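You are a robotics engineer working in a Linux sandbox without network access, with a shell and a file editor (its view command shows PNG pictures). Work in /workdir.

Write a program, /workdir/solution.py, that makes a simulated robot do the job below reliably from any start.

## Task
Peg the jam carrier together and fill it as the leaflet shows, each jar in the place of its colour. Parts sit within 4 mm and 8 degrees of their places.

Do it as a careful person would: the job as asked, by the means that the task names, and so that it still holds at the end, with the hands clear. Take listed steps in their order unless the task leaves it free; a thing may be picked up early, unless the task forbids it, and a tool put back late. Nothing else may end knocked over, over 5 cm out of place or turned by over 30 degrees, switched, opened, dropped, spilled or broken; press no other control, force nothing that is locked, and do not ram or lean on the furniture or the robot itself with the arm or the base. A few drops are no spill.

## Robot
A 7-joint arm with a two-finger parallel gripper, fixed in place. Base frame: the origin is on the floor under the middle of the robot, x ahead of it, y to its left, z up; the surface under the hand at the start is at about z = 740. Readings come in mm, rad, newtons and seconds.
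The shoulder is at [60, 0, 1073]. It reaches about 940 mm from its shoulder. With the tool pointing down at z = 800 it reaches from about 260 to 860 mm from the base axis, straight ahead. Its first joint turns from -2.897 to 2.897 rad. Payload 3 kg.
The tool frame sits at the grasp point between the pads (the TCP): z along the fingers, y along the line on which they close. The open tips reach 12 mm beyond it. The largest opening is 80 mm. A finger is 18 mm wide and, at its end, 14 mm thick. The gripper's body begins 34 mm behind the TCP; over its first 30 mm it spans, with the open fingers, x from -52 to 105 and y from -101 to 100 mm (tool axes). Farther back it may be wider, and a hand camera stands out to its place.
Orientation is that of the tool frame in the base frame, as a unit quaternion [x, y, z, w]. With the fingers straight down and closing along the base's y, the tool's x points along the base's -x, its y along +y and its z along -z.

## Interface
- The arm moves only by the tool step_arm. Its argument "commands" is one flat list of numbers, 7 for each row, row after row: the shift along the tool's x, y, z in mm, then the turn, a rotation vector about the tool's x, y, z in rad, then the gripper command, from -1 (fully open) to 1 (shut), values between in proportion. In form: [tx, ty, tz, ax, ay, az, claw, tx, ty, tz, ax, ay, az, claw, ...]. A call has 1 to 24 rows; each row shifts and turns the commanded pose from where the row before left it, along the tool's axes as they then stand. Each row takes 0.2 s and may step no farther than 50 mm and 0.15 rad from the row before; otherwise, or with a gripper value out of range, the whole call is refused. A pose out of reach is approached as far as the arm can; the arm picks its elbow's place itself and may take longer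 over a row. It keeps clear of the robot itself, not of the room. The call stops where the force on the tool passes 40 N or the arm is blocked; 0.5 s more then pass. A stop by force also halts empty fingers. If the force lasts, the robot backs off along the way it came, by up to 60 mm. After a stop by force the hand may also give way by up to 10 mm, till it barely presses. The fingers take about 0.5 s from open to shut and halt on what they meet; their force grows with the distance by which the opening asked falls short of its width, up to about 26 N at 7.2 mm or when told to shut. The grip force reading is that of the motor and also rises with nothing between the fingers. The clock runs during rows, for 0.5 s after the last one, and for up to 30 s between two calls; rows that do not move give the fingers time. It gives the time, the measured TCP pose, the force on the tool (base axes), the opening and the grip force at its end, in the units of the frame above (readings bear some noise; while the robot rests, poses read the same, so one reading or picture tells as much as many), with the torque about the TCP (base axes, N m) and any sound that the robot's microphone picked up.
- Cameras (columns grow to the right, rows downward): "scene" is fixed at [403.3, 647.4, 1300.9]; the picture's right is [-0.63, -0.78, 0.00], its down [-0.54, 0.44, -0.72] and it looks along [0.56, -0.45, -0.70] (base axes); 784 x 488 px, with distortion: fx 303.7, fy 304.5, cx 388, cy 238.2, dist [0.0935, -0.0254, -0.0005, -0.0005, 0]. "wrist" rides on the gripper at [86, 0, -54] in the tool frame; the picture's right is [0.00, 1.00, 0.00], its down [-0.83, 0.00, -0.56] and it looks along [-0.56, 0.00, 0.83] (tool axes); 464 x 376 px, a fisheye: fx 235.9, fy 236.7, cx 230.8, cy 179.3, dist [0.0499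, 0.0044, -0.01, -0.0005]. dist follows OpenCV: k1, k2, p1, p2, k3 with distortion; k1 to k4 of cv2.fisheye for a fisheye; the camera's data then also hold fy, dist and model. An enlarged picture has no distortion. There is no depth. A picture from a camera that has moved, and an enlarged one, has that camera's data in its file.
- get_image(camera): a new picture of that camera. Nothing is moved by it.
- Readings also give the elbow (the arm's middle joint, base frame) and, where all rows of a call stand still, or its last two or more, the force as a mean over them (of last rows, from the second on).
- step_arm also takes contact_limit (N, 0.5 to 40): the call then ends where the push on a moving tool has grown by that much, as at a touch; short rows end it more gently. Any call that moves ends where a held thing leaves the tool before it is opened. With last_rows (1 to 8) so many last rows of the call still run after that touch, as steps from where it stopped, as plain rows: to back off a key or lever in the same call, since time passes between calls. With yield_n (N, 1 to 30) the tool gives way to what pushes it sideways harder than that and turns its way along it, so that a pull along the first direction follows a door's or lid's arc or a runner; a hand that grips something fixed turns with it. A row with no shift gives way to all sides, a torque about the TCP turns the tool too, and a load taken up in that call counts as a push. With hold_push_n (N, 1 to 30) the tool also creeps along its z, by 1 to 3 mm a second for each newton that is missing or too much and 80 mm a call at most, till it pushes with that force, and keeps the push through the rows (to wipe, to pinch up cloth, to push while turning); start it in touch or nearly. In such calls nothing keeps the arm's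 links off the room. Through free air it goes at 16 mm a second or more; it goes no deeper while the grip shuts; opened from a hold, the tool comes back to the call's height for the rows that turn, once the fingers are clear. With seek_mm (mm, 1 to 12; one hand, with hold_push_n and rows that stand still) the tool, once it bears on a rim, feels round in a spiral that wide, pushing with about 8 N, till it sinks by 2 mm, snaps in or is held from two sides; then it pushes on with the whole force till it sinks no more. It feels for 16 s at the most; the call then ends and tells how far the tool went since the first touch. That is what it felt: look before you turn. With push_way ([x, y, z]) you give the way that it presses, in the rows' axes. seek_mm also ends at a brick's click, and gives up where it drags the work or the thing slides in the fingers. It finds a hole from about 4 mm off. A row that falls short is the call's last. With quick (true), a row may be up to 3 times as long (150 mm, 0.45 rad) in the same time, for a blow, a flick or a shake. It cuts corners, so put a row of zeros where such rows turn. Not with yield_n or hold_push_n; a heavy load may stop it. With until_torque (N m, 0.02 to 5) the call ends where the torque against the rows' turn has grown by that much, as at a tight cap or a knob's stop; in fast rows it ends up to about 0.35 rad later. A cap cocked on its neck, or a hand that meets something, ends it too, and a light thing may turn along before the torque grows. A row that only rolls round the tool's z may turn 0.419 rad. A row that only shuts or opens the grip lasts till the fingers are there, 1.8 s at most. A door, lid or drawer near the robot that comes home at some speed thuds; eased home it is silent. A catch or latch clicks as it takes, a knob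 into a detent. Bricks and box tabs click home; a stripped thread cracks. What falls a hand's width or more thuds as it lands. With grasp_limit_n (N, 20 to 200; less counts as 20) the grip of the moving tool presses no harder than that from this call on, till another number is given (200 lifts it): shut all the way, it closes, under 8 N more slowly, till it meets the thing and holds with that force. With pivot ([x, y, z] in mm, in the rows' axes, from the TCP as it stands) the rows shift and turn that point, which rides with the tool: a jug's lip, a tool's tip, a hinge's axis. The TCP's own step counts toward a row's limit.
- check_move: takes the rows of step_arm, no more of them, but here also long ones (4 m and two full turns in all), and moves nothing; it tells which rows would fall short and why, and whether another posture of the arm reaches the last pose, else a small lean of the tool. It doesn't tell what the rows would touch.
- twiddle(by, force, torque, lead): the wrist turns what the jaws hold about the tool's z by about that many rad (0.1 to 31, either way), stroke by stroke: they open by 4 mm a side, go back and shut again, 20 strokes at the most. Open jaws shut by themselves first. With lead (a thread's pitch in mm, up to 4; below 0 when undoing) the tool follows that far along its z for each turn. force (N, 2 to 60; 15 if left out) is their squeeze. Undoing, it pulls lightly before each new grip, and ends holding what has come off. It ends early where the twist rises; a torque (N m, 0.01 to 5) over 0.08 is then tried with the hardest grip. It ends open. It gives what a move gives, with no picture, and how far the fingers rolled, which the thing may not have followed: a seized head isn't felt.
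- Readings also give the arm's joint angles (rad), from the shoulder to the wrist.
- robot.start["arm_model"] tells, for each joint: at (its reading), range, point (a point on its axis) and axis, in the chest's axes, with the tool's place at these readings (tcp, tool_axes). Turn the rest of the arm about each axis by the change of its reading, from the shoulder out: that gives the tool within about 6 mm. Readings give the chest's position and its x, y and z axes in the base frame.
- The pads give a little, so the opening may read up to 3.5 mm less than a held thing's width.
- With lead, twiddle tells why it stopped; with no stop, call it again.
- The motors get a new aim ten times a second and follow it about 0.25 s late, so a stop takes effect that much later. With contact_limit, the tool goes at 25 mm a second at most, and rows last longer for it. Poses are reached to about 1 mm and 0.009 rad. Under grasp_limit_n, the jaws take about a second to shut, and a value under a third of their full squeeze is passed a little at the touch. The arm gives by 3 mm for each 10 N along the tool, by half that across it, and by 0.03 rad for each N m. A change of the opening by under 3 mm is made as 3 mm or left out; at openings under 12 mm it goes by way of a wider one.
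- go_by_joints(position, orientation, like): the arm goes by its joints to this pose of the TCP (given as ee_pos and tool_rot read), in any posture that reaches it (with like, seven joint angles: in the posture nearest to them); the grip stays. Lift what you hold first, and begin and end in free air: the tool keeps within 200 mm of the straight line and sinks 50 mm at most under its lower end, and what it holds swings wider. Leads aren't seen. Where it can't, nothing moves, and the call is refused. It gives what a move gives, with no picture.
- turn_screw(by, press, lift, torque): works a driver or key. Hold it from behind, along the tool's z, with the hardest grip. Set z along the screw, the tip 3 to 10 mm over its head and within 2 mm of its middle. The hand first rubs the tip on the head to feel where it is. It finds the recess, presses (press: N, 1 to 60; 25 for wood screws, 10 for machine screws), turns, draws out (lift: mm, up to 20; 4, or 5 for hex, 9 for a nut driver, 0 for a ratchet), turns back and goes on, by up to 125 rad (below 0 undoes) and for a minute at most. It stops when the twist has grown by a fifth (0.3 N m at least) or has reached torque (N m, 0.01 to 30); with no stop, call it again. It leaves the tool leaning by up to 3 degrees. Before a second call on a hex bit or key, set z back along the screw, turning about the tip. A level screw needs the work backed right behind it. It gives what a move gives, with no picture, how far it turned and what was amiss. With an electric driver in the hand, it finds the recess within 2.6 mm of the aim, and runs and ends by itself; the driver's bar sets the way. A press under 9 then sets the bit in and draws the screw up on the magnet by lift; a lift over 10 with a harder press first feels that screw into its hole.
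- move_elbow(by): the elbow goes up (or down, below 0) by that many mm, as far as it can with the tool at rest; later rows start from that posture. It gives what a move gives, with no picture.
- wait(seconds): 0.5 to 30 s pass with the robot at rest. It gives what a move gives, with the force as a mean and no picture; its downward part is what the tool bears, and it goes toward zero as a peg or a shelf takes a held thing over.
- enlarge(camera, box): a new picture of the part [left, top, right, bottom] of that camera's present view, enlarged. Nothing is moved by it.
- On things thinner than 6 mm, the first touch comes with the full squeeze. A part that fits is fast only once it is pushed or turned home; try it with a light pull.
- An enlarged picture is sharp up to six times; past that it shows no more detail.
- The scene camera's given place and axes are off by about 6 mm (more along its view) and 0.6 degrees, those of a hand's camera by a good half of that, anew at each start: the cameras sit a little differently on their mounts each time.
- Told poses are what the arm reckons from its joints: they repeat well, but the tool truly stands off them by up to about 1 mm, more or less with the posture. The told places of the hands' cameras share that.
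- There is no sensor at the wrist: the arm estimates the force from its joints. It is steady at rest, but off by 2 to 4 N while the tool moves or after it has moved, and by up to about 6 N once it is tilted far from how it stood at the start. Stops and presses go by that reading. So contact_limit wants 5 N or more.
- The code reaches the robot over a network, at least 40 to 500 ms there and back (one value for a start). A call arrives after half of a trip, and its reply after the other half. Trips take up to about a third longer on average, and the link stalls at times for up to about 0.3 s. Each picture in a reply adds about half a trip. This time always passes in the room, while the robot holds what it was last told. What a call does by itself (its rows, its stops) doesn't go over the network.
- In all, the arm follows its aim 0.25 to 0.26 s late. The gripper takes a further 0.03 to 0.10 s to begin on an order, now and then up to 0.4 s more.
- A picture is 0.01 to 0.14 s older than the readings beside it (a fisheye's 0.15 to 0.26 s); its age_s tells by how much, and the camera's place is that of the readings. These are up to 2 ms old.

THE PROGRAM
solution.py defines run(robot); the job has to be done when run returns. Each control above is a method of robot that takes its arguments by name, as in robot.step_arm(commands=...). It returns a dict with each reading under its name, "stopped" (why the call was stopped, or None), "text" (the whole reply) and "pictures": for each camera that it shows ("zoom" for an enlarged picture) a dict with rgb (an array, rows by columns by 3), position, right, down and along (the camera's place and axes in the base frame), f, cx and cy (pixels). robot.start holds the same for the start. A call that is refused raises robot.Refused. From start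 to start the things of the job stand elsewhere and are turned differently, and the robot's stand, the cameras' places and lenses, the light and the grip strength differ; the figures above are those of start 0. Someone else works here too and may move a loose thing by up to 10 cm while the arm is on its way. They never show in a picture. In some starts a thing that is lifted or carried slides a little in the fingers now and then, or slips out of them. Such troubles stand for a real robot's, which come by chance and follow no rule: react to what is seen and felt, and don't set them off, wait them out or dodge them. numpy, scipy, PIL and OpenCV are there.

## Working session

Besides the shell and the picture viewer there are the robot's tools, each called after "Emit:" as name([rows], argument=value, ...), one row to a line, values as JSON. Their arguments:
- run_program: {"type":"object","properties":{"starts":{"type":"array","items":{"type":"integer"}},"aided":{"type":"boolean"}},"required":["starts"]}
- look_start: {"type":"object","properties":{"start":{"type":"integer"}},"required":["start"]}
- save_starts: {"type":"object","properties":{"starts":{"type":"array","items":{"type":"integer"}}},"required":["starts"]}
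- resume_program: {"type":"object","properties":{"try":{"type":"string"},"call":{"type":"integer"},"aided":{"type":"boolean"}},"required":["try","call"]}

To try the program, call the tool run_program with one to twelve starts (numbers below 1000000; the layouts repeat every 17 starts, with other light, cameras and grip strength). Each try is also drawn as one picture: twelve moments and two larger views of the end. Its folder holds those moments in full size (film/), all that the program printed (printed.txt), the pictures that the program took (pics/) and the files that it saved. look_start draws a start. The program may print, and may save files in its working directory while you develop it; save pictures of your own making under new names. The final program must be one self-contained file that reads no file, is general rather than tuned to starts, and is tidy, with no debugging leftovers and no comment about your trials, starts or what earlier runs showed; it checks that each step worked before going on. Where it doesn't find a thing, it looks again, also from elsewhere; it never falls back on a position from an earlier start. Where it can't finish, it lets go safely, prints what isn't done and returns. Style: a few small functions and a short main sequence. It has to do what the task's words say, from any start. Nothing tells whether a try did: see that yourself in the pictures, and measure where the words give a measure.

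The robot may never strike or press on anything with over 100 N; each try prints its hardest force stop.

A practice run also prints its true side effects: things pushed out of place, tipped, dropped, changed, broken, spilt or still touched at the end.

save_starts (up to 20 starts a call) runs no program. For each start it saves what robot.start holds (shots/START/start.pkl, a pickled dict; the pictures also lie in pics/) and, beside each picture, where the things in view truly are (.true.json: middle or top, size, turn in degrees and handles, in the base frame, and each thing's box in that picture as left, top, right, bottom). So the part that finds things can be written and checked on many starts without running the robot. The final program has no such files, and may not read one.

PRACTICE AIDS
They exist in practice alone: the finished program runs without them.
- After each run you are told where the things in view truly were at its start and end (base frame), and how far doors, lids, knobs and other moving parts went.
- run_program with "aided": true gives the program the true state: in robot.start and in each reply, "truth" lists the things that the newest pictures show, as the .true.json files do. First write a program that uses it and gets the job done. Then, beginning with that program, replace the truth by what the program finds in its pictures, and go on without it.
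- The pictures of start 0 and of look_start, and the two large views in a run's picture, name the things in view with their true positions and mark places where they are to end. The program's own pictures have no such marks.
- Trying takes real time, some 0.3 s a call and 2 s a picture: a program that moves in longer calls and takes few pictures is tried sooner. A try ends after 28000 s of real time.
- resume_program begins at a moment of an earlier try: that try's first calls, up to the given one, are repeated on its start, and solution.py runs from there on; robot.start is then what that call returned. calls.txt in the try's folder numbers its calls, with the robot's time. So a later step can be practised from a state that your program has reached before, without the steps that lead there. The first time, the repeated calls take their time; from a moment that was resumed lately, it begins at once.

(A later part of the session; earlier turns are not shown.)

```bash
cd /workdir/dev; ls; wc -l p*.py; cat p7_look.py
```

```text
base.py
build.sh
clean.py
core.py
core_old.py
data.py
dbg.py
dg.sh
drop.py
drop2.py
dumps.py
e1.py
e2.py
e3.py
e4.py
e5.py
ed.py
env.sh
f1.pkl
f1.py
f2.py
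hooks.py
kin.py
lint.py
m.py
mp.py
old
p1_geom.py
p2_view.py
p3_arm.py
p4_cell.py
p5_find.py
p6_plan.py
p7_look.py
p8_main.py
pv.py
rp.py
shapefit.py
surv0.pkl
surv1.pkl
surv10.pkl
surv11.pkl
surv12.pkl
surv13.pkl
surv14.pkl
surv15.pkl
surv16.pkl
surv2.pkl
surv3.pkl
surv4.pkl
surv5.pkl
surv6.pkl
surv7.pkl
surv8.pkl
surv9.pkl
sv.py
t1.py
t10.py
t11.py
t12.py
t13.py
t14.py
t15.py
t16.py
t17.py
t18.py
t19.py
t2.py
t20.py
t21.py
t22.py
t23.py
t24.py
t25.py
t26.py
t27.py
t28.py
t29.py
t3.py
t30.py
t31.py
t32.py
t33.py
t34.py
t35.py
t36.py
t37.py
t38.py
t39.py
t4.py
t40.py
t41.py
t42.py
t43.py
t44.py
t45.py
t46.py
t47.py
t48.py
t49.py
t5.py
t50.py
t51.py
t52.py
t53.py
t6.py
t7.py
t8.py
t9.py
util.py
x.py
x_drag.py
x_shut.py
  383 p1_geom.py
  217 p2_view.py
  165 p3_arm.py
  128 p4_cell.py
   79 p5_find.py
  158 p6_plan.py
  374 p7_look.py
  334 p8_main.py
   13 pv.py
 1851 total


# ---------------------------------------------------------------- keeping track of things

SURE, LIKELY = 0.55, 0.4
PEG_TONE = 90  # in a picture, a peg has less green than this
FIRM = (0.3, 0.3, 0.3, 0.003, 0.003, 0.003)
SANK = (3, 0.4, 3, 0.005, 0.005, 0.005)
SLID = (3, 0.4, 3, 0.005, 0.1, 0.005)
ASKEW = (10, 10, 10, 0.2, 0.2, 0.2)


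def refit(shape, place, views, blockers, guesses, moves, step, spreads=(STANDING, STANDING), frame=None, lead=0.08):
    """Fits a shape where it is expected, ever more freely, and last where a search puts it.

    Each of these fits has to do clearly better than the one before, and the more so the farther off it is.
    """
    def merit(found):
        return found[1] - apart(shape, place, found[0]) / 300

    best = fit(shape, place, views, blockers, spreads[0], frame)
    for spread in spreads[1:]:
        if best[1] + lead > 0.97:
            break
        starts = [] if spread is spreads[0] else [place]
        starts += search(shape, guesses, views, moves, step, blockers)[:2] if spread is spreads[-1] else []
        jump = max((fit(shape, start, views, blockers, spread, frame) for start in starts), key=merit)
        best = jump if jump[1] > SURE and merit(jump) > merit(best) + lead else best
    return best


def refit_standing(shape, place, views, blockers, radius=10):
    """Fits a shape that stands near a pose; a peg on the table may face any way."""
    step = radius / 7
    angles = [0] if shape is JAR else np.arange(-5, 6) * 1.4 * step / shape.radius
    if shape is PEG and place[2, 3] < TABLE + 1:
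        angles = rad(np.arange(0, 180, 12))
    return refit(shape, place, views, blockers, yawed(place, angles), slides(radius, step), step)


def confirm(cell, thing, views, radius=10):
    """Corrects a standing thing's pose from pictures; returns whether they show it."""
    place, score = refit_standing(thing.shape, thing.pose, views, cell.blockers(thing), radius)
    if score > SURE:
        thing.pose = place
    return score > SURE


def refit_seated(kind, home, views, blockers):
    """Fits a part at its seat, free to lie off it where it has play."""
    moves = np.array(list(product(*[np.arange(-(play // 1.3), play // 1.3 + 1) * 1.3 for play in kind.play])))
    spread = (*kind.play / 2, 1e-5, 1e-5, 1e-5)
    return refit(kind.shape, home, views, blockers, [home], moves @ home[:3, :3].T, 1.3, (spread, spread), home)


def detect(cell, chart, kind, count, shape=None):
    """Up to so many poses of upright things of a kind that the chart shows and that are not yet known."""
    shape, known, tries, found = shape or kind.shape, cell.others(), [], []
    for merit, place in chart.scan(shape, pose(), known, 2 * count + 4) if count else ():
        if views := [view for view in chart.views if view.shows(apply(place, shape.corners[::3])).any()]:
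            place, score = refit_standing(shape, place, views, cell.blockers())
            tries.append((merit * score, place))
    for score, place in sorted(tries, key=lambda entry: -entry[0]):
        if score > 0.36 and len(found) < count and gaps(shape, place[None], known).min(initial=0) > -4:
            found.append(place)
            known.append(Thing(kind, place, shape))
    return found


def colours(points, views, blockers):
    return np.concatenate([view.sample(view.rgb, view.project(points))[view.shows(points, blockers)] for view in views])


def lid_colour(cell, jar, views):
    """Names an upright jar by the hue of its lid's coloured checks; keeps its name if the lid does not show."""
    pixels = colours(apply(jar.pose, slides(18, 2) + 66 * Z), views, cell.blockers(jar))
    if len(pixels) < 100 or jar.pose[2, 2] < 0.9:
        return jar.colour
    red, green, blue = pixels[pixels.min(1) <= np.median(pixels.min(1))].mean(0)
    hue = np.degrees(np.arctan2(np.sqrt(3) * (green - blue), 2 * red - green - blue))
    return "orange" if hue > 16.5 else "red" if hue > -20 else "purple"


def blue_bearing(cell):
    """The bearing of the blue end boards, from the scene camera's first picture, or None."""
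    picture = cell.arm.robot.start["pictures"]["scene"]
    hue, saturation, value = cv2.split(cv2.cvtColor(cv2.GaussianBlur(picture["rgb"], (0, 0), 1), cv2.COLOR_RGB2HSV))
    pixels = np.argwhere((hue > 85) & (hue < 115) & (saturation > 50) & (value > 25))[:, ::-1]
    points = View(picture, cell.arm.tool, 0).at_height(pixels, 80)
    points = points[abs(norm(points[:, :2], axis=1) - 600) < 350]
    return bearing(np.median(points, 0) - cell.arm.kinematics.shoulder) if len(points) > 40 else None


def sweep(cell):
    """Takes pictures over the whole table, from other places each time."""
    arm, views = cell.arm, []
    out, slant, offset = ((385, 28, 0), (560, 14, 12), (470, 24, -8))[cell.sweeps % 3]
    ways = rad(np.arange(-110, 111, 24))
    if cell.facing is not None:
        ways = np.clip(cell.facing + rad(offset + np.arange(-48, 49, 24)), rad(-110), rad(110))
    camera = shift(out, 0, 420) @ turn(Y * -rad(slant)) @ DOWN @ QUARTER
    cell.sweeps += 1
    for way in ways if arm.joints[0] < ways.mean() else ways[::-1]:
        with suppress(Trouble):
            cell.travel(on_table(*arm.kinematics.shoulder[:2], way) @ camera @ inv(arm.camera))
            views.append(arm.picture())
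    return views


def chart_of(views):
    centres = np.array([view.at_height(view.centre, 0) for view in views])
    return Chart(views, (centres.min(0) + centres.max(0)) / 2, 760)


def find_trough(cell, views):
    """Finds the trough, and by it roughly how the wrist camera sits; returns whether it is there."""
    for _, place in chart_of(views).scan(TROUGH, pose(), [], 2):
        cell.arm.mount.pose = pose()
        showing = [view for view in views if view.shows(apply(place, TROUGH.corners)).mean() > 0.7]
        if showing:
            place, score = fit(TROUGH, calibrate(cell.arm.mount, TROUGH, place, showing), showing)
            toward_purple = heading(bearing(place[:3, 3] - cell.arm.kinematics.shoulder) - rad(135))
            cell.carrier = Thing(TROUGHS, place @ ENDS[int(place[:3, 0] @ toward_purple < 0)])
            if score > SURE:
                return True
    return False


def find_fixtures(cell, views):
    """Finds the trough, the rack with its parts and the leaflet; returns whether all are there."""
    cell.things, shoulder = [], cell.arm.kinematics.shoulder
    if not find_trough(cell, views):
        return False
    cell.things = [cell.carrier]
    racks = detect(cell, chart_of(views), RACKS, 1, FULL_RACK)
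    beyond = on_table(*cell.carrier.middle[:2], bearing(cell.carrier.middle - shoulder) - np.pi / 2)
    guesses = [beyond @ shift(x, y) @ turn(Z * rad(yaw))
               for x, y, yaw in product((-200, 0, 200), (120, 280), range(-40, 41, 2))]
    leaflet = search(LEAFLET, guesses, views, slides(130, 7), 7, most=100)[0]
    leaflet, score = fit(LEAFLET, leaflet, views, reaches=(8, 6, 4, 3, 2))
    for rack in racks:
        parts = [Thing(kind, rack @ slot) for kind, slot in RACKED]
        cell.things += [Thing(RACKS, rack), *parts, Thing(LEAFLETS, leaflet)]
        cell.facing = bearing(apply(rack, (-62, 0, 0)) - shoulder) - rad(38)
    return bool(racks) and score > 0.4


def calibrate_camera(cell):
    """Looks at the trough from four sides, to learn how the wrist camera sits."""
    trough, views = cell.carrier, []
    way = bearing(trough.middle - cell.arm.kinematics.shoulder)
    for side, distance, slant in ((0, 380, 20), (1.6, 330, 34), (-1.6, 330, 34), (0, 260, 10)):
        cell.look_at(trough.middle, distance, way + side * np.array([1, 0.7]), (slant, slant - 10, slant + 10))
        views.append(cell.arm.picture(apply(trough.pose, TROUGH.corners)))
    trough.pose = calibrate(cell.arm.mount, TROUGH, trough.pose, views)


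def table_outline(cell, views):
    """The lines round what is safe to stand on: the table short of its edges, or at least what stands on it."""
    guesses = [cell.all(RACKS)[0].pose @ turn(Z * yaw) @ shift(330, 200) for yaw in rad(np.arange(-15, 16, 0.75))]
    table = search(TABLETOP, guesses, views, slides(130, 8), 8, cell.blockers(), 100)[0]
    table, score = fit(TABLETOP, table, views, cell.blockers(), reaches=(12, 8, 6, 4, 3))
    corners = [apply(thing.pose, thing.shape.corners) for thing in cell.others()]
    corners += [apply(table, TABLETOP.corners - 35 * np.sign(TABLETOP.corners))] if score > 0.4 else []
    return ConvexHull(np.concatenate(corners)[:, :2]).equations


def survey(cell):
    """Finds everything on the table; pegs that are hidden for now are marked as lost."""
    blue, views = blue_bearing(cell), []
    cell.facing = None if blue is None else blue - rad(38)
    while not find_fixtures(cell, views := views + sweep(cell)):
        if cell.sweeps == 3:
            raise Trouble("I cannot find the trough, the rack and the leaflet")
        cell.facing = None if cell.sweeps == 2 else cell.facing
    calibrate_camera(cell)
    for thing in cell.others(cell.carrier):
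        confirm(cell, thing, views)
    while True:
        chart = chart_of(views)
        for kind, count in ((BLOCKS, 1), (JARS, 6), (HANDLES, 1), (PEGS, 6)):
            cell.things += [Thing(kind, place) for place in detect(cell, chart, kind, count - len(cell.all(kind)))]
        if len(cell.all(JARS)) == 6 and cell.all(HANDLES) and (len(cell.all(PEGS)) == 6 or cell.sweeps > 1):
            break
        if cell.sweeps > 3:
            raise Trouble("I cannot find all the jars and the handle")
        views = views[-5:] + sweep(cell)
    for jar in cell.all(JARS):
        jar.colour = lid_colour(cell, jar, views)
    cell.outline = table_outline(cell, views)
    for _ in range(6 - len(cell.all(PEGS))):
        cell.things.append(Thing(PEGS, cell.all(RACKS)[0].pose))
        cell.things[-1].lost = True


def look_around(cell, point, distance, ways, slants, show=None):
    """Pictures of a point from several bearings, as far as the arm gets there."""
    views = []
    for way in ways:
        with suppress(Trouble):
            cell.look_at(point, distance, way + np.array([0, 0.4, -0.4]), slants)
            views.append(cell.arm.picture(show))
    return views


def settle(shape, guess, views, blockers):
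    """The best fit, with its score, of a thing that lies about as guessed: level or askew."""
    place, score = refit_standing(shape, guess, views, blockers, 20)
    askew, better = fit(shape, place, views, blockers, ASKEW, pose(apply(place, shape.middle)), (8, 6, 4, 3, 2, 1))
    if better - 0.08 > score and above_table(shape, askew[None])[0] > -2:
        return askew, better - 0.08
    return place, score


def supports(cell):
    return cell.all(RACKS) + cell.all(BLOCKS)


def may_lie(cell, thing, place):
    """Whether a thing can be at a pose: over the table and in nothing else, though it may be in its rack."""
    solid = [other for other in cell.others(thing) if thing.kind in LOOSE or other.kind is not RACKS]
    return gaps(thing.shape, place[None], solid).min() > -2.5 and cell.overhang([thing.shape.middle], place[None]) < 45


def likely_places(cell, thing, chart):
    """Where a chart may show a lost thing, the likeliest first: upright or lying, on the table or on something."""
    shape, tall, under = thing.shape, cell.others(thing, *supports(cell)), supports(cell)
    guesses, found = [(0.6, thing.pose)], []
    for rest, level in product(thing.kind.rests, (0,) if thing is cell.carrier else (0, 16, 25)):
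        known = cell.others(thing) if thing.kind in LOOSE and not level else tall
        if chart.views[0].changes is not None:
            known, under = [], cell.others(thing, *cell.all(LEAFLETS))
        guesses += [(merit, place) for merit, place in chart.scan(shape, shift(z=level) @ rest, known, 4)
                    if not level or abs(gaps(shape, place[None], under).min()) < 5]
    blockers = [(other.shape, other.pose) for other in tall]
    for merit, guess in guesses:
        if views := [view for view in chart.views if view.shows(apply(guess, shape.corners), blockers).mean() > 0.4]:
            place, score = settle(shape, guess, views, blockers)
            if score > 0.25 and may_lie(cell, thing, place):
                found.append((merit * score, place))
    return [place for _, place in sorted(found, key=lambda entry: -entry[0])]


def leaning(shape, place):
    """The pose tipped over to all sides, as if the thing leant on something, with its foot on the same level."""
    centre = pose(apply(place, shape.middle))
    places = np.array([centre @ turn(heading(way) * rad(tilt)) @ inv(centre) @ place
                       for way, tilt in product(np.arange(12) * np.pi / 6, (20, 42))])
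    places[:, 2, 3] += above_table(shape, place[None]) - above_table(shape, places)
    return list(places)


def examine(cell, thing, places):
    """Looks closely at where a lost thing may be, also end for end, rolled over or leaning; returns whether it is."""
    shape, middle, guesses = thing.shape, apply(places[0], thing.shape.middle), []
    ways = bearing(middle - cell.arm.kinematics.shoulder) + np.array([0, 1.1, -1.1])
    views = look_around(cell, middle, 240 + 0.7 * shape.radius, ways, (30, 18, 42),
                        middle + (shape.radius + 25) * np.vstack([np.eye(3), -np.eye(3)]))
    for place in places if views else ():
        centre = pose(apply(place, shape.middle))
        guesses += [centre @ end @ inv(centre) @ place @ roll for end in ENDS for roll in spins(4)[:1 + (shape is PEG)]]
    blockers = cell.blockers(thing)
    fits = [settle(shape, guess, views, blockers) for guess in guesses]
    if fits and max(score for _, score in fits) < 0.7 and thing is not cell.carrier:
        tipped_over = [place for guess in guesses for place in leaning(shape, guess)]
        fits += [settle(shape, guess, views, blockers)
                 for guess in search(shape, tipped_over, views, slides(27, 3), 3, blockers, 100)[:4]]
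    for place, score in sorted(fits, key=lambda entry: -entry[1]):
        greens = colours(apply(place, shape.skin), views, blockers)[:, 1]
        pale = shape is PEG and (greens < PEG_TONE).sum() < 0.5 * len(shape.skin) * len(views)
        if score > (LIKELY if thing is cell.carrier else SURE) and not pale and may_lie(cell, thing, place):
            thing.pose, thing.lost = place, False
            break
    return not thing.lost


def remember(cell, thing):
    """Keeps pictures of the table round a thing that is about to be taken, to tell where it went if it slips."""
    arm = cell.arm
    points = np.concatenate([spot + slides(220, 110) for spot in (thing.middle, cell.carrier.middle)])
    cell.before = SimpleNamespace(thing=thing, tool=arm.aim, joints=arm.joints, opening=arm.opening, points=points,
                                  views=[arm.picture(), arm.overview(points)])


def charts(cell, thing):
    """Charts in which to search for a lost thing: of what has changed, of its surroundings, of the whole table."""
    arm, before, spot = cell.arm, cell.before, np.append(thing.middle[:2], TABLE)
    if before and before.thing is thing:
        with suppress(Trouble):
            arm.jaws(before.opening)
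            cell.travel(before.tool)
            arm.swing(before.tool, before.joints)
            for view, earlier, radius in zip([arm.picture(), arm.overview(before.points)], before.views, (300, 520)):
                view.compare(earlier)
                yield Chart([view], spot, radius)
    ways = bearing(spot - arm.kinematics.shoulder) + np.array([0, 1.3, -1.3])
    if views := look_around(cell, spot, 300 + thing.shape.radius / 2, ways, (25, 15, 38)):
        yield Chart(views, spot, 260)
    if views := sweep(cell):
        yield chart_of(views)


def refind(cell, thing):
    """Searches for a lost thing and returns it."""
    tried = []
    for chart in charts(cell, thing):
        places = likely_places(cell, thing, chart)
        for _ in range(2):
            places = [place for place in places if all(
                apart(thing.shape, place @ spin, other) > 10 for other in tried for spin in thing.kind.turns)]
            near = [place for place in places if norm(apply(place - places[0], thing.shape.middle)) < 35][:4]
            tried += near
            if near and examine(cell, thing, near):
                return thing
    raise Trouble(f"I cannot find the {thing.kind.name}")


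def locate(cell, thing):
    """Takes a close look at a thing, searches for it if it is not where it was, and returns it."""
    searched = thing.lost and refind(cell, thing)
    slants = (45, 35, 25) if thing.kind is PEGS else (30, 18, 42)
    cell.look_at(thing.middle, 250 + 0.6 * thing.shape.radius, slants=slants, subject=thing)
    views = [cell.arm.picture(apply(thing.pose, thing.shape.corners), 22)]
    if not searched and not confirm(cell, thing, views):
        thing.lost = True
        return locate(cell, thing)
    if thing.kind is JARS and thing.colour != (colour := lid_colour(cell, thing, views)):
        thing.colour = colour
        raise Trouble(f"that jar turns out to be {colour}")
    return thing


def watch_hand(cell, view, path=None):
    """Corrects the grip for how the held part sits, and returns how well it shows.

    In free air, with a path ahead, it more readily takes the part to have slid, and makes sure that the hand
    can still follow that path. At the carrier, too little of a peg shows to tell a slide.
    """
    part, tool = cell.held, view.tool
    if not cell.holds():
        raise Trouble(f"the {part.kind.name} has slipped out of the fingers")
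    place, step = tool @ inv(cell.grip), 2.5 / norm(part.shape.corners - cell.grip[:3, 3], axis=1).max()
    plumb = part.kind is JARS and place[2, 2] > 0.95
    guesses = [tool @ turn(Y * angle) @ inv(cell.grip) for angle in ([0] if plumb else np.arange(-0.35, 0.35, step))]
    lead = {PEGS: (0.2, 1), BOARDS: (0.07, 0.19), HANDLES: (0.07, 0.19)}.get(part.kind, (0.17, 0.25))[path is None]
    place, score = refit(part.shape, place, [view], cell.blockers(part), guesses,
                         slides(28, 1.3, tool[:3, 0], tool[:3, 2]), 1.3, (FIRM, SANK, SLID)[:3 - plumb], tool, lead)
    if score > SURE:
        part.pose, cell.grip = place, inv(place) @ tool
    slide = inv(cell.pinch.pose) @ cell.grip
    if path and (norm(slide[:3, 3]) > 4.5 or norm(rotvec(slide)) > 0.1):
        cell.pinch = cell.pinch._replace(pose=cell.grip)
        if rate(cell, [cell.pinch], [path], cell.others(part))[0].cost == np.inf:
            raise Trouble(f"the {part.kind.name} has slid in the fingers")
    return score


def watch(cell, path=None):
    """Measures the held part and the carrier in one picture, and returns that picture."""
    carrier, arm = cell.carrier, cell.arm
    points = [apply(carrier.pose, carrier.shape.corners), [arm.tool[:3, 3]]]
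    if cell.held:
        points.append(apply(arm.tool @ inv(cell.grip), cell.held.shape.corners))
    view = arm.picture(np.concatenate(points), 20)
    if cell.held and watch_hand(cell, view, path) < LIKELY and path:
        raise Trouble(f"I cannot see how the {cell.held.kind.name} sits in the fingers")
    place, score = refit_standing(carrier.shape, carrier.pose, [view], cell.blockers(carrier))
    if score < 0.7:
        place, score = refit_standing(carrier.shape, place, [view], cell.blockers(carrier), 30)
    if score < LIKELY:
        carrier.lost = True
        raise Trouble("the carrier is not where it was")
    carrier.pose = place
    return view
```

```bash
cd /workdir/dev; cat p8_main.py
```

```text
# ---------------------------------------------------------------- taking and putting down

def withdraw(cell):
    """Opens the fingers and takes them straight up."""
    arm = cell.arm
    if cell.held:
        cell.held.pose, cell.held = arm.tool @ inv(cell.grip), None
    cell.trail = []
    arm.jaws(cell.pinch.opening)
    arm.go(shift(z=20) @ arm.aim, pace=6)
    arm.go(shift(z=HOVER - 20) @ arm.aim)


def grasp(cell, thing, grip):
    """Hovers over a thing, makes sure that it is still there, and grips it."""
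    arm, cell.pinch, cell.latest = cell.arm, grip, thing
    arm.jaws(grip.opening)
    cell.travel(shift(z=HOVER) @ thing.pose @ grip.pose)
    view = arm.picture(apply(thing.pose, thing.shape.corners), 20)
    place, score = fit(thing.shape, thing.pose, [view], cell.blockers(thing))
    if score < 0.5:
        raise Trouble(f"the {thing.kind.name} is not where it was")
    thing.pose = cell.origin = place
    arm.follow([shift(z=25) @ place @ grip.pose, place @ grip.pose], pace=10, contact_limit=8)
    arrived = norm((place @ grip.pose - arm.tool)[:3, 3]) < 3.5
    if not arrived or not 2 < arm.shut() < grip.width + 8:
        cell.missed += [place @ grip.pose @ end for end in ENDS]
        withdraw(cell)
        raise Trouble(f"the fingers missed the {thing.kind.name}")
    cell.held, cell.grip = thing, grip.pose


def pick(cell, thing, plan):
    thing.pose = plan.start
    remember(cell, thing)
    grasp(cell, thing, plan.grip)
    cell.arm.go(shift(z=20) @ cell.arm.aim, pace=6)
    cell.arm.go(shift(z=HOVER - 20) @ cell.arm.aim, pace=15)


def put_down(cell, place):
    """Stands the held thing on the table; a spot where that fails is shunned next time."""
    arm, thing = cell.arm, cell.held
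    cell.shunned.append(place[:3, 3])
    cell.travel(shift(z=HOVER + 20) @ place @ cell.grip)
    watch_hand(cell, arm.picture(), lifting(place))
    arm.follow([shift(z=height) @ place @ cell.grip for height in (HOVER, 5)], pace=10, contact_limit=8)
    if not cell.holds() or arm.tool[2, 3] > (place @ cell.grip)[2, 3] + 30:
        raise Trouble(f"the {thing.kind.name} did not come down")
    arm.follow([shift(z=-0.4) @ place @ cell.grip], pace=2, contact_limit=6)
    withdraw(cell)
    cell.shunned.pop()
    thing.pose = shift(z=-above_table(thing.shape, place[None])[0]) @ place


def topple(cell, handle):
    """Strokes a handle that lies on its edge over onto its face, with the shut fingers."""
    arm, face = cell.arm, on_table(*handle.middle[:2], bearing(handle.pose[:3, 0]))
    face = min((face @ end for end in ENDS), key=lambda end: norm(rotvec(inv(arm.aim) @ end @ DOWN)))
    arm.jaws(0)
    arm.lower(face @ shift(0, -26, 60) @ DOWN)
    arm.go(face @ shift(0, -26, 25) @ DOWN, face @ shift(0, -20, 25) @ DOWN, face @ shift(0, -2, 33) @ DOWN,
           face @ shift(0, -2, 40) @ DOWN, pace=4, contact_limit=10)
    arm.go(shift(z=HOVER) @ arm.aim)
    handle.pose = face @ shift(y=17)


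def movable(cell, waiting=()):
    return [thing for thing in cell.things if thing.kind in LOOSE and thing not in waiting]


def lay_down(cell):
    """Puts the held thing on a free spot: in one of its rests or, failing that, as it hangs from the hand."""
    thing, hanging = cell.held, DOWN @ inv(cell.pinch.pose)
    hanging = shift(z=max(14, -apply(hanging, thing.shape.corners)[:, 2].min())) @ hanging
    plan = plan_aside(cell, thing, [cell.pinch], [Option(0, None, [])], rests=[*thing.kind.rests, hanging])
    if not plan:
        raise Trouble(f"there is no room to put the {thing.kind.name} down")
    put_down(cell, plan.end)


def set_aside(cell, thing, waiting=(), onward=None):
    """Puts a thing on a free spot, or first does so with a thing that is in the way of that."""
    cell.shunned += [other.middle for other in (thing, *waiting) if waiting]
    loose = movable(cell, waiting)
    plan = plan_aside(cell, thing, thing.kind.grips, rate_taking(cell, thing, loose), onward)
    if not plan and (grips := makeshift_grips(thing)):
        takes = rate(cell, grips, [lifting(thing.pose)], cell.others(thing), loose)
        plan = plan_aside(cell, thing, grips, takes, onward)
    if not plan:
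        raise Trouble(f"I find no way to take the {thing.kind.name}")
    if plan.in_way:
        return set_aside(cell, locate(cell, plan.in_way[0]), (*waiting, thing))
    pick(cell, thing, plan)
    put_down(cell, plan.end)
    if thing.kind is HANDLES and thing.pose[2, 2] < 0.5:
        topple(cell, thing)


def fetch(cell, thing, paths):
    """Picks a thing up in a grip that suits one of the paths, and returns where that path ends."""
    kind = thing.kind
    for _ in range(8):
        locate(cell, thing)
        puts = rate(cell, kind.grips, paths, cell.others(thing), movable(cell))
        plan = cheapest(kind.grips, rate_taking(cell, thing, movable(cell)), puts)
        if min(put.cost for put in puts) == np.inf:
            raise Trouble(f"the hand cannot get to the place of the {kind.name}")
        if plan.cost == np.inf:
            set_aside(cell, thing, onward=puts)
        elif plan.in_way:
            set_aside(cell, locate(cell, plan.in_way[0]), (thing,))
        else:
            pick(cell, thing, plan)
            return plan.end
    raise Trouble(f"I cannot get at the {kind.name}")


# ---------------------------------------------------------------- fitting parts in

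def advance(cell, target):
    """Brings the held part to a pose in the carrier's frame, correcting by sight; returns whether it got there."""
    arm, part = cell.arm, cell.held
    for limit in (10, 16, 24):
        before = cell.carrier.pose
        stopped = arm.follow([before @ target @ cell.grip @ inv(arm.tool) @ arm.aim], pace=5, contact_limit=limit)
        watch(cell)
        if apart(TROUGH, cell.site.pose, cell.carrier.pose) > 50:
            withdraw(cell)
            raise Trouble(f"the carrier gives way to the {part.kind.name}")
        miss = apart(part.shape, part.pose, cell.carrier.pose @ target)
        shoved = norm((cell.carrier.pose - before)[:3, 3]) > 3.5
        if miss < 1.2 + part.shape.radius / 250 or (stopped or shoved) and miss > 6:
            break
    return miss < 2.2 + part.shape.radius / 100


def enter(cell, last, target):
    """One stage of the way in; where the part meets a rim, it feels round for the opening."""
    cell.trail.append(last)
    if advance(cell, target):
        return True
    for probe in cell.held.kind.probes:
        ways = [cell.carrier.pose @ way @ cell.grip for way in (last, last @ probe)]
        cell.arm.follow(ways, pace=5, contact_limit=20)
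        if advance(cell, target @ probe):
            cell.grip = probe @ cell.grip
            return True
    return False


def back_out(cell):
    """Takes the held part back out of the carrier, the way it came; lets go of one that is stuck."""
    while cell.trail:
        if not advance(cell, cell.trail.pop()) and not cell.trail:
            if gaps(cell.held.shape, cell.held.pose[None], [cell.carrier])[0, 0] < 2:
                withdraw(cell)
                raise Trouble(f"the {cell.latest.kind.name} is stuck")


def insert(cell, seat):
    """Takes the held part along its route into a seat; where it sticks, backs out and aims afresh."""
    kind = cell.held.kind
    route = [seat @ way for way in kind.route]
    cell.travel(cell.carrier.pose @ route[0] @ cell.grip)
    for _ in range(2):
        watch(cell, entering(kind, cell.carrier.pose @ seat))
        cell.site.pose = cell.carrier.pose
        cell.arm.lower(cell.carrier.pose @ route[0] @ cell.grip)
        if all(enter(cell, *stage) for stage in zip(route, route[1:])):
            return
        back_out(cell)
    raise Trouble(f"the {kind.name} did not go in")


def off_seat(cell, part, seat):
    return norm(part.middle - apply(cell.carrier.pose @ seat, part.shape.middle))


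def regrip(cell, part, home, grip):
    """Grips a part that lies a little off its home, with the hand at home; shutting centres it between the fingers."""
    offset = (home - part.pose)[:3, 3] @ (home @ grip.pose)[:3, :3]
    grasp(cell, part, grip._replace(pose=grip.pose @ shift(*offset)))
    cell.grip = grip.pose @ shift(*offset * (X + Z))


def release(cell, seat, grip):
    """Lets go of a part and checks that it stays in its seat; if it has shifted, grips it again and eases it home."""
    part = cell.held
    for _ in range(4):
        withdraw(cell)
        view = watch(cell)
        part.pose, score = refit_seated(part.kind, cell.carrier.pose @ seat, [view], cell.blockers(part))
        if score < SURE:
            part.pose = cell.carrier.pose @ seat
            locate(cell, part)
        if off_seat(cell, part, seat) < 2.8:
            return
        if score < SURE:
            break
        regrip(cell, part, cell.carrier.pose @ seat, grip)
        advance(cell, seat)
    raise Trouble(f"the {part.kind.name} does not stay in its place")


# ---------------------------------------------------------------- the job

ATTEMPTS, REPEATS = 12, 4


def clear_site(cell):
    while in_way := [thing for thing in movable(cell) if not thing.lost and obstructs(cell, thing)]:
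        set_aside(cell, locate(cell, max(in_way, key=lambda thing: thing.shape.bounds[1, 2])))


def make_room(cell):
    """Clears a site on which the arm can work at both ends of the trough, and puts the trough there."""
    cell.site = cell.site or choose_site(cell)
    clear_site(cell)
    if apart(TROUGH, cell.carrier.pose, cell.site.pose) > 5:
        put_down(cell, fetch(cell, cell.carrier, [lifting(cell.site.pose)]))
        cell.site.pose = locate(cell, cell.carrier).pose


def install(cell, kind, colour, seats):
    """One step of the leaflet: fetches a part of a kind, the one last handled or else the handiest, and seats it."""
    carrier, seat = cell.carrier, seats[0]

    def effort(thing):
        takes = rate_taking(cell, thing, movable(cell))
        return 99 * thing.lost + min(20, *(take.cost for take in takes)) + off_seat(cell, thing, seat) / 100

    if carrier.lost:
        locate(cell, carrier)
    if not (parts := [thing for thing in cell.all(kind) if thing.colour == colour]):
        for jar in cell.all(kind):
            locate(cell, jar)
        raise Trouble(f"I find no other {colour} jar")
    part = cell.latest if cell.latest in parts else min(parts, key=effort)
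    cell.site.pose = start = carrier.pose
    if kind is BOARDS:
        clear_site(cell)
    if off_seat(cell, part, seat) > 45 or off_seat(cell, locate(cell, part), seat) > 3:
        seat = inv(start) @ fetch(cell, part, [entering(kind, start @ seat) for seat in seats])
        grip = cell.pinch
        insert(cell, seat)
        release(cell, seat, grip)
    cell.things.remove(part)
    cell.seated.append((kind, seat))
    carrier.shape = joined([(carrier.shape, pose()), (kind.shape, seat)])


def recover(cell):
    """After a mishap: puts down what the hand holds, or finds what has slipped out of it."""
    arm, thing = cell.arm, cell.held
    if thing and arm.jaws(0) <= 2:
        fall = (arm.tool @ inv(cell.grip) - cell.origin)[:2, 3]
        thing.pose, thing.lost, cell.held, cell.trail = shift(*fall) @ cell.origin, True, None, []
        arm.follow([shift(z=HOVER) @ arm.aim], pace=5, contact_limit=15)
        refind(cell, thing)
    elif thing:
        back_out(cell)
        lay_down(cell)


def review(cell):
    """Looks again at the carrier and at the loose things near the hand, in case one is not where it was."""
    near = [thing for thing in movable(cell) if norm((thing.middle - cell.arm.tool[:3, 3])[:2]) < 300]
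    for thing in [cell.carrier] + [thing for thing in near if not thing.lost]:
        with suppress(Trouble):
            locate(cell, thing)


def persist(cell, step, *arguments):
    """Does a step, and tries it again after a mishap, unless the same one keeps coming."""
    cell.shunned, cell.missed, troubles = [], [], []
    while True:
        try:
            recover(cell)
            if len(troubles) % 3 == 2:
                review(cell)
            return step(cell, *arguments)
        except (Trouble, cell.arm.robot.Refused) as trouble:
            troubles.append(str(trouble))
            if len(troubles) == ATTEMPTS or troubles.count(str(trouble)) == REPEATS:
                raise
            print(f"{trouble}; trying again")


def inspect(cell):
    """A last look from both ends and from the front; returns the names of parts that are not in their seats."""
    carrier = cell.carrier
    views = look_around(cell, carrier.middle, 380, bearing(carrier.pose[:3, 0]) + rad([180, 0, 90]), (30, 20, 10),
                        apply(carrier.pose, carrier.shape.corners))
    if not views:
        raise Trouble("I cannot see the finished carrier")
    confirm(cell, carrier, views)
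    parts, amiss = [(kind.shape, carrier.pose @ seat) for kind, seat in cell.seated], []
    for k, (kind, seat) in enumerate(cell.seated):
        blockers = [(TROUGH, carrier.pose)] + parts[:k] + parts[k + 1:]
        place, score = refit_seated(kind, carrier.pose @ seat, views, blockers)
        if score < LIKELY or off_seat(cell, Thing(kind, place), seat) > 4:
            amiss.append(kind.name)
    return amiss


def let_go(cell):
    """Puts a held thing down, on a free spot or else on what is under it, and lifts the hand clear."""
    arm = cell.arm
    with suppress(Trouble):
        if cell.holds():
            recover(cell)
    if cell.holds():
        height = above_table(cell.held.shape, (arm.aim @ inv(cell.grip))[None])[0]
        arm.follow([shift(z=-height) @ arm.aim], pace=5, contact_limit=6)
        arm.jaws(cell.pinch.opening)
    arm.follow([shift(z=max(0, TABLE + 300 - arm.aim[2, 3])) @ arm.aim], contact_limit=15)


def run(robot):
    cell = Cell(robot)
    try:
        survey(cell)
        persist(cell, make_room)
        for step in leaflet_steps(jar_rows(cell)):
            persist(cell, install, *step)
        amiss = inspect(cell)
        print("Not seen in its place: " + ", ".join(amiss) if amiss else "The carrier is pegged together and filled.")
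    except Exception as trouble:
        left = [f"{colour} {kind.name}".strip() for kind, colour, _ in STEPS[len(cell.seated):]]
        print(f"{trouble}. Not done: {', '.join(left) or 'the last check'}.")
    let_go(cell)
```

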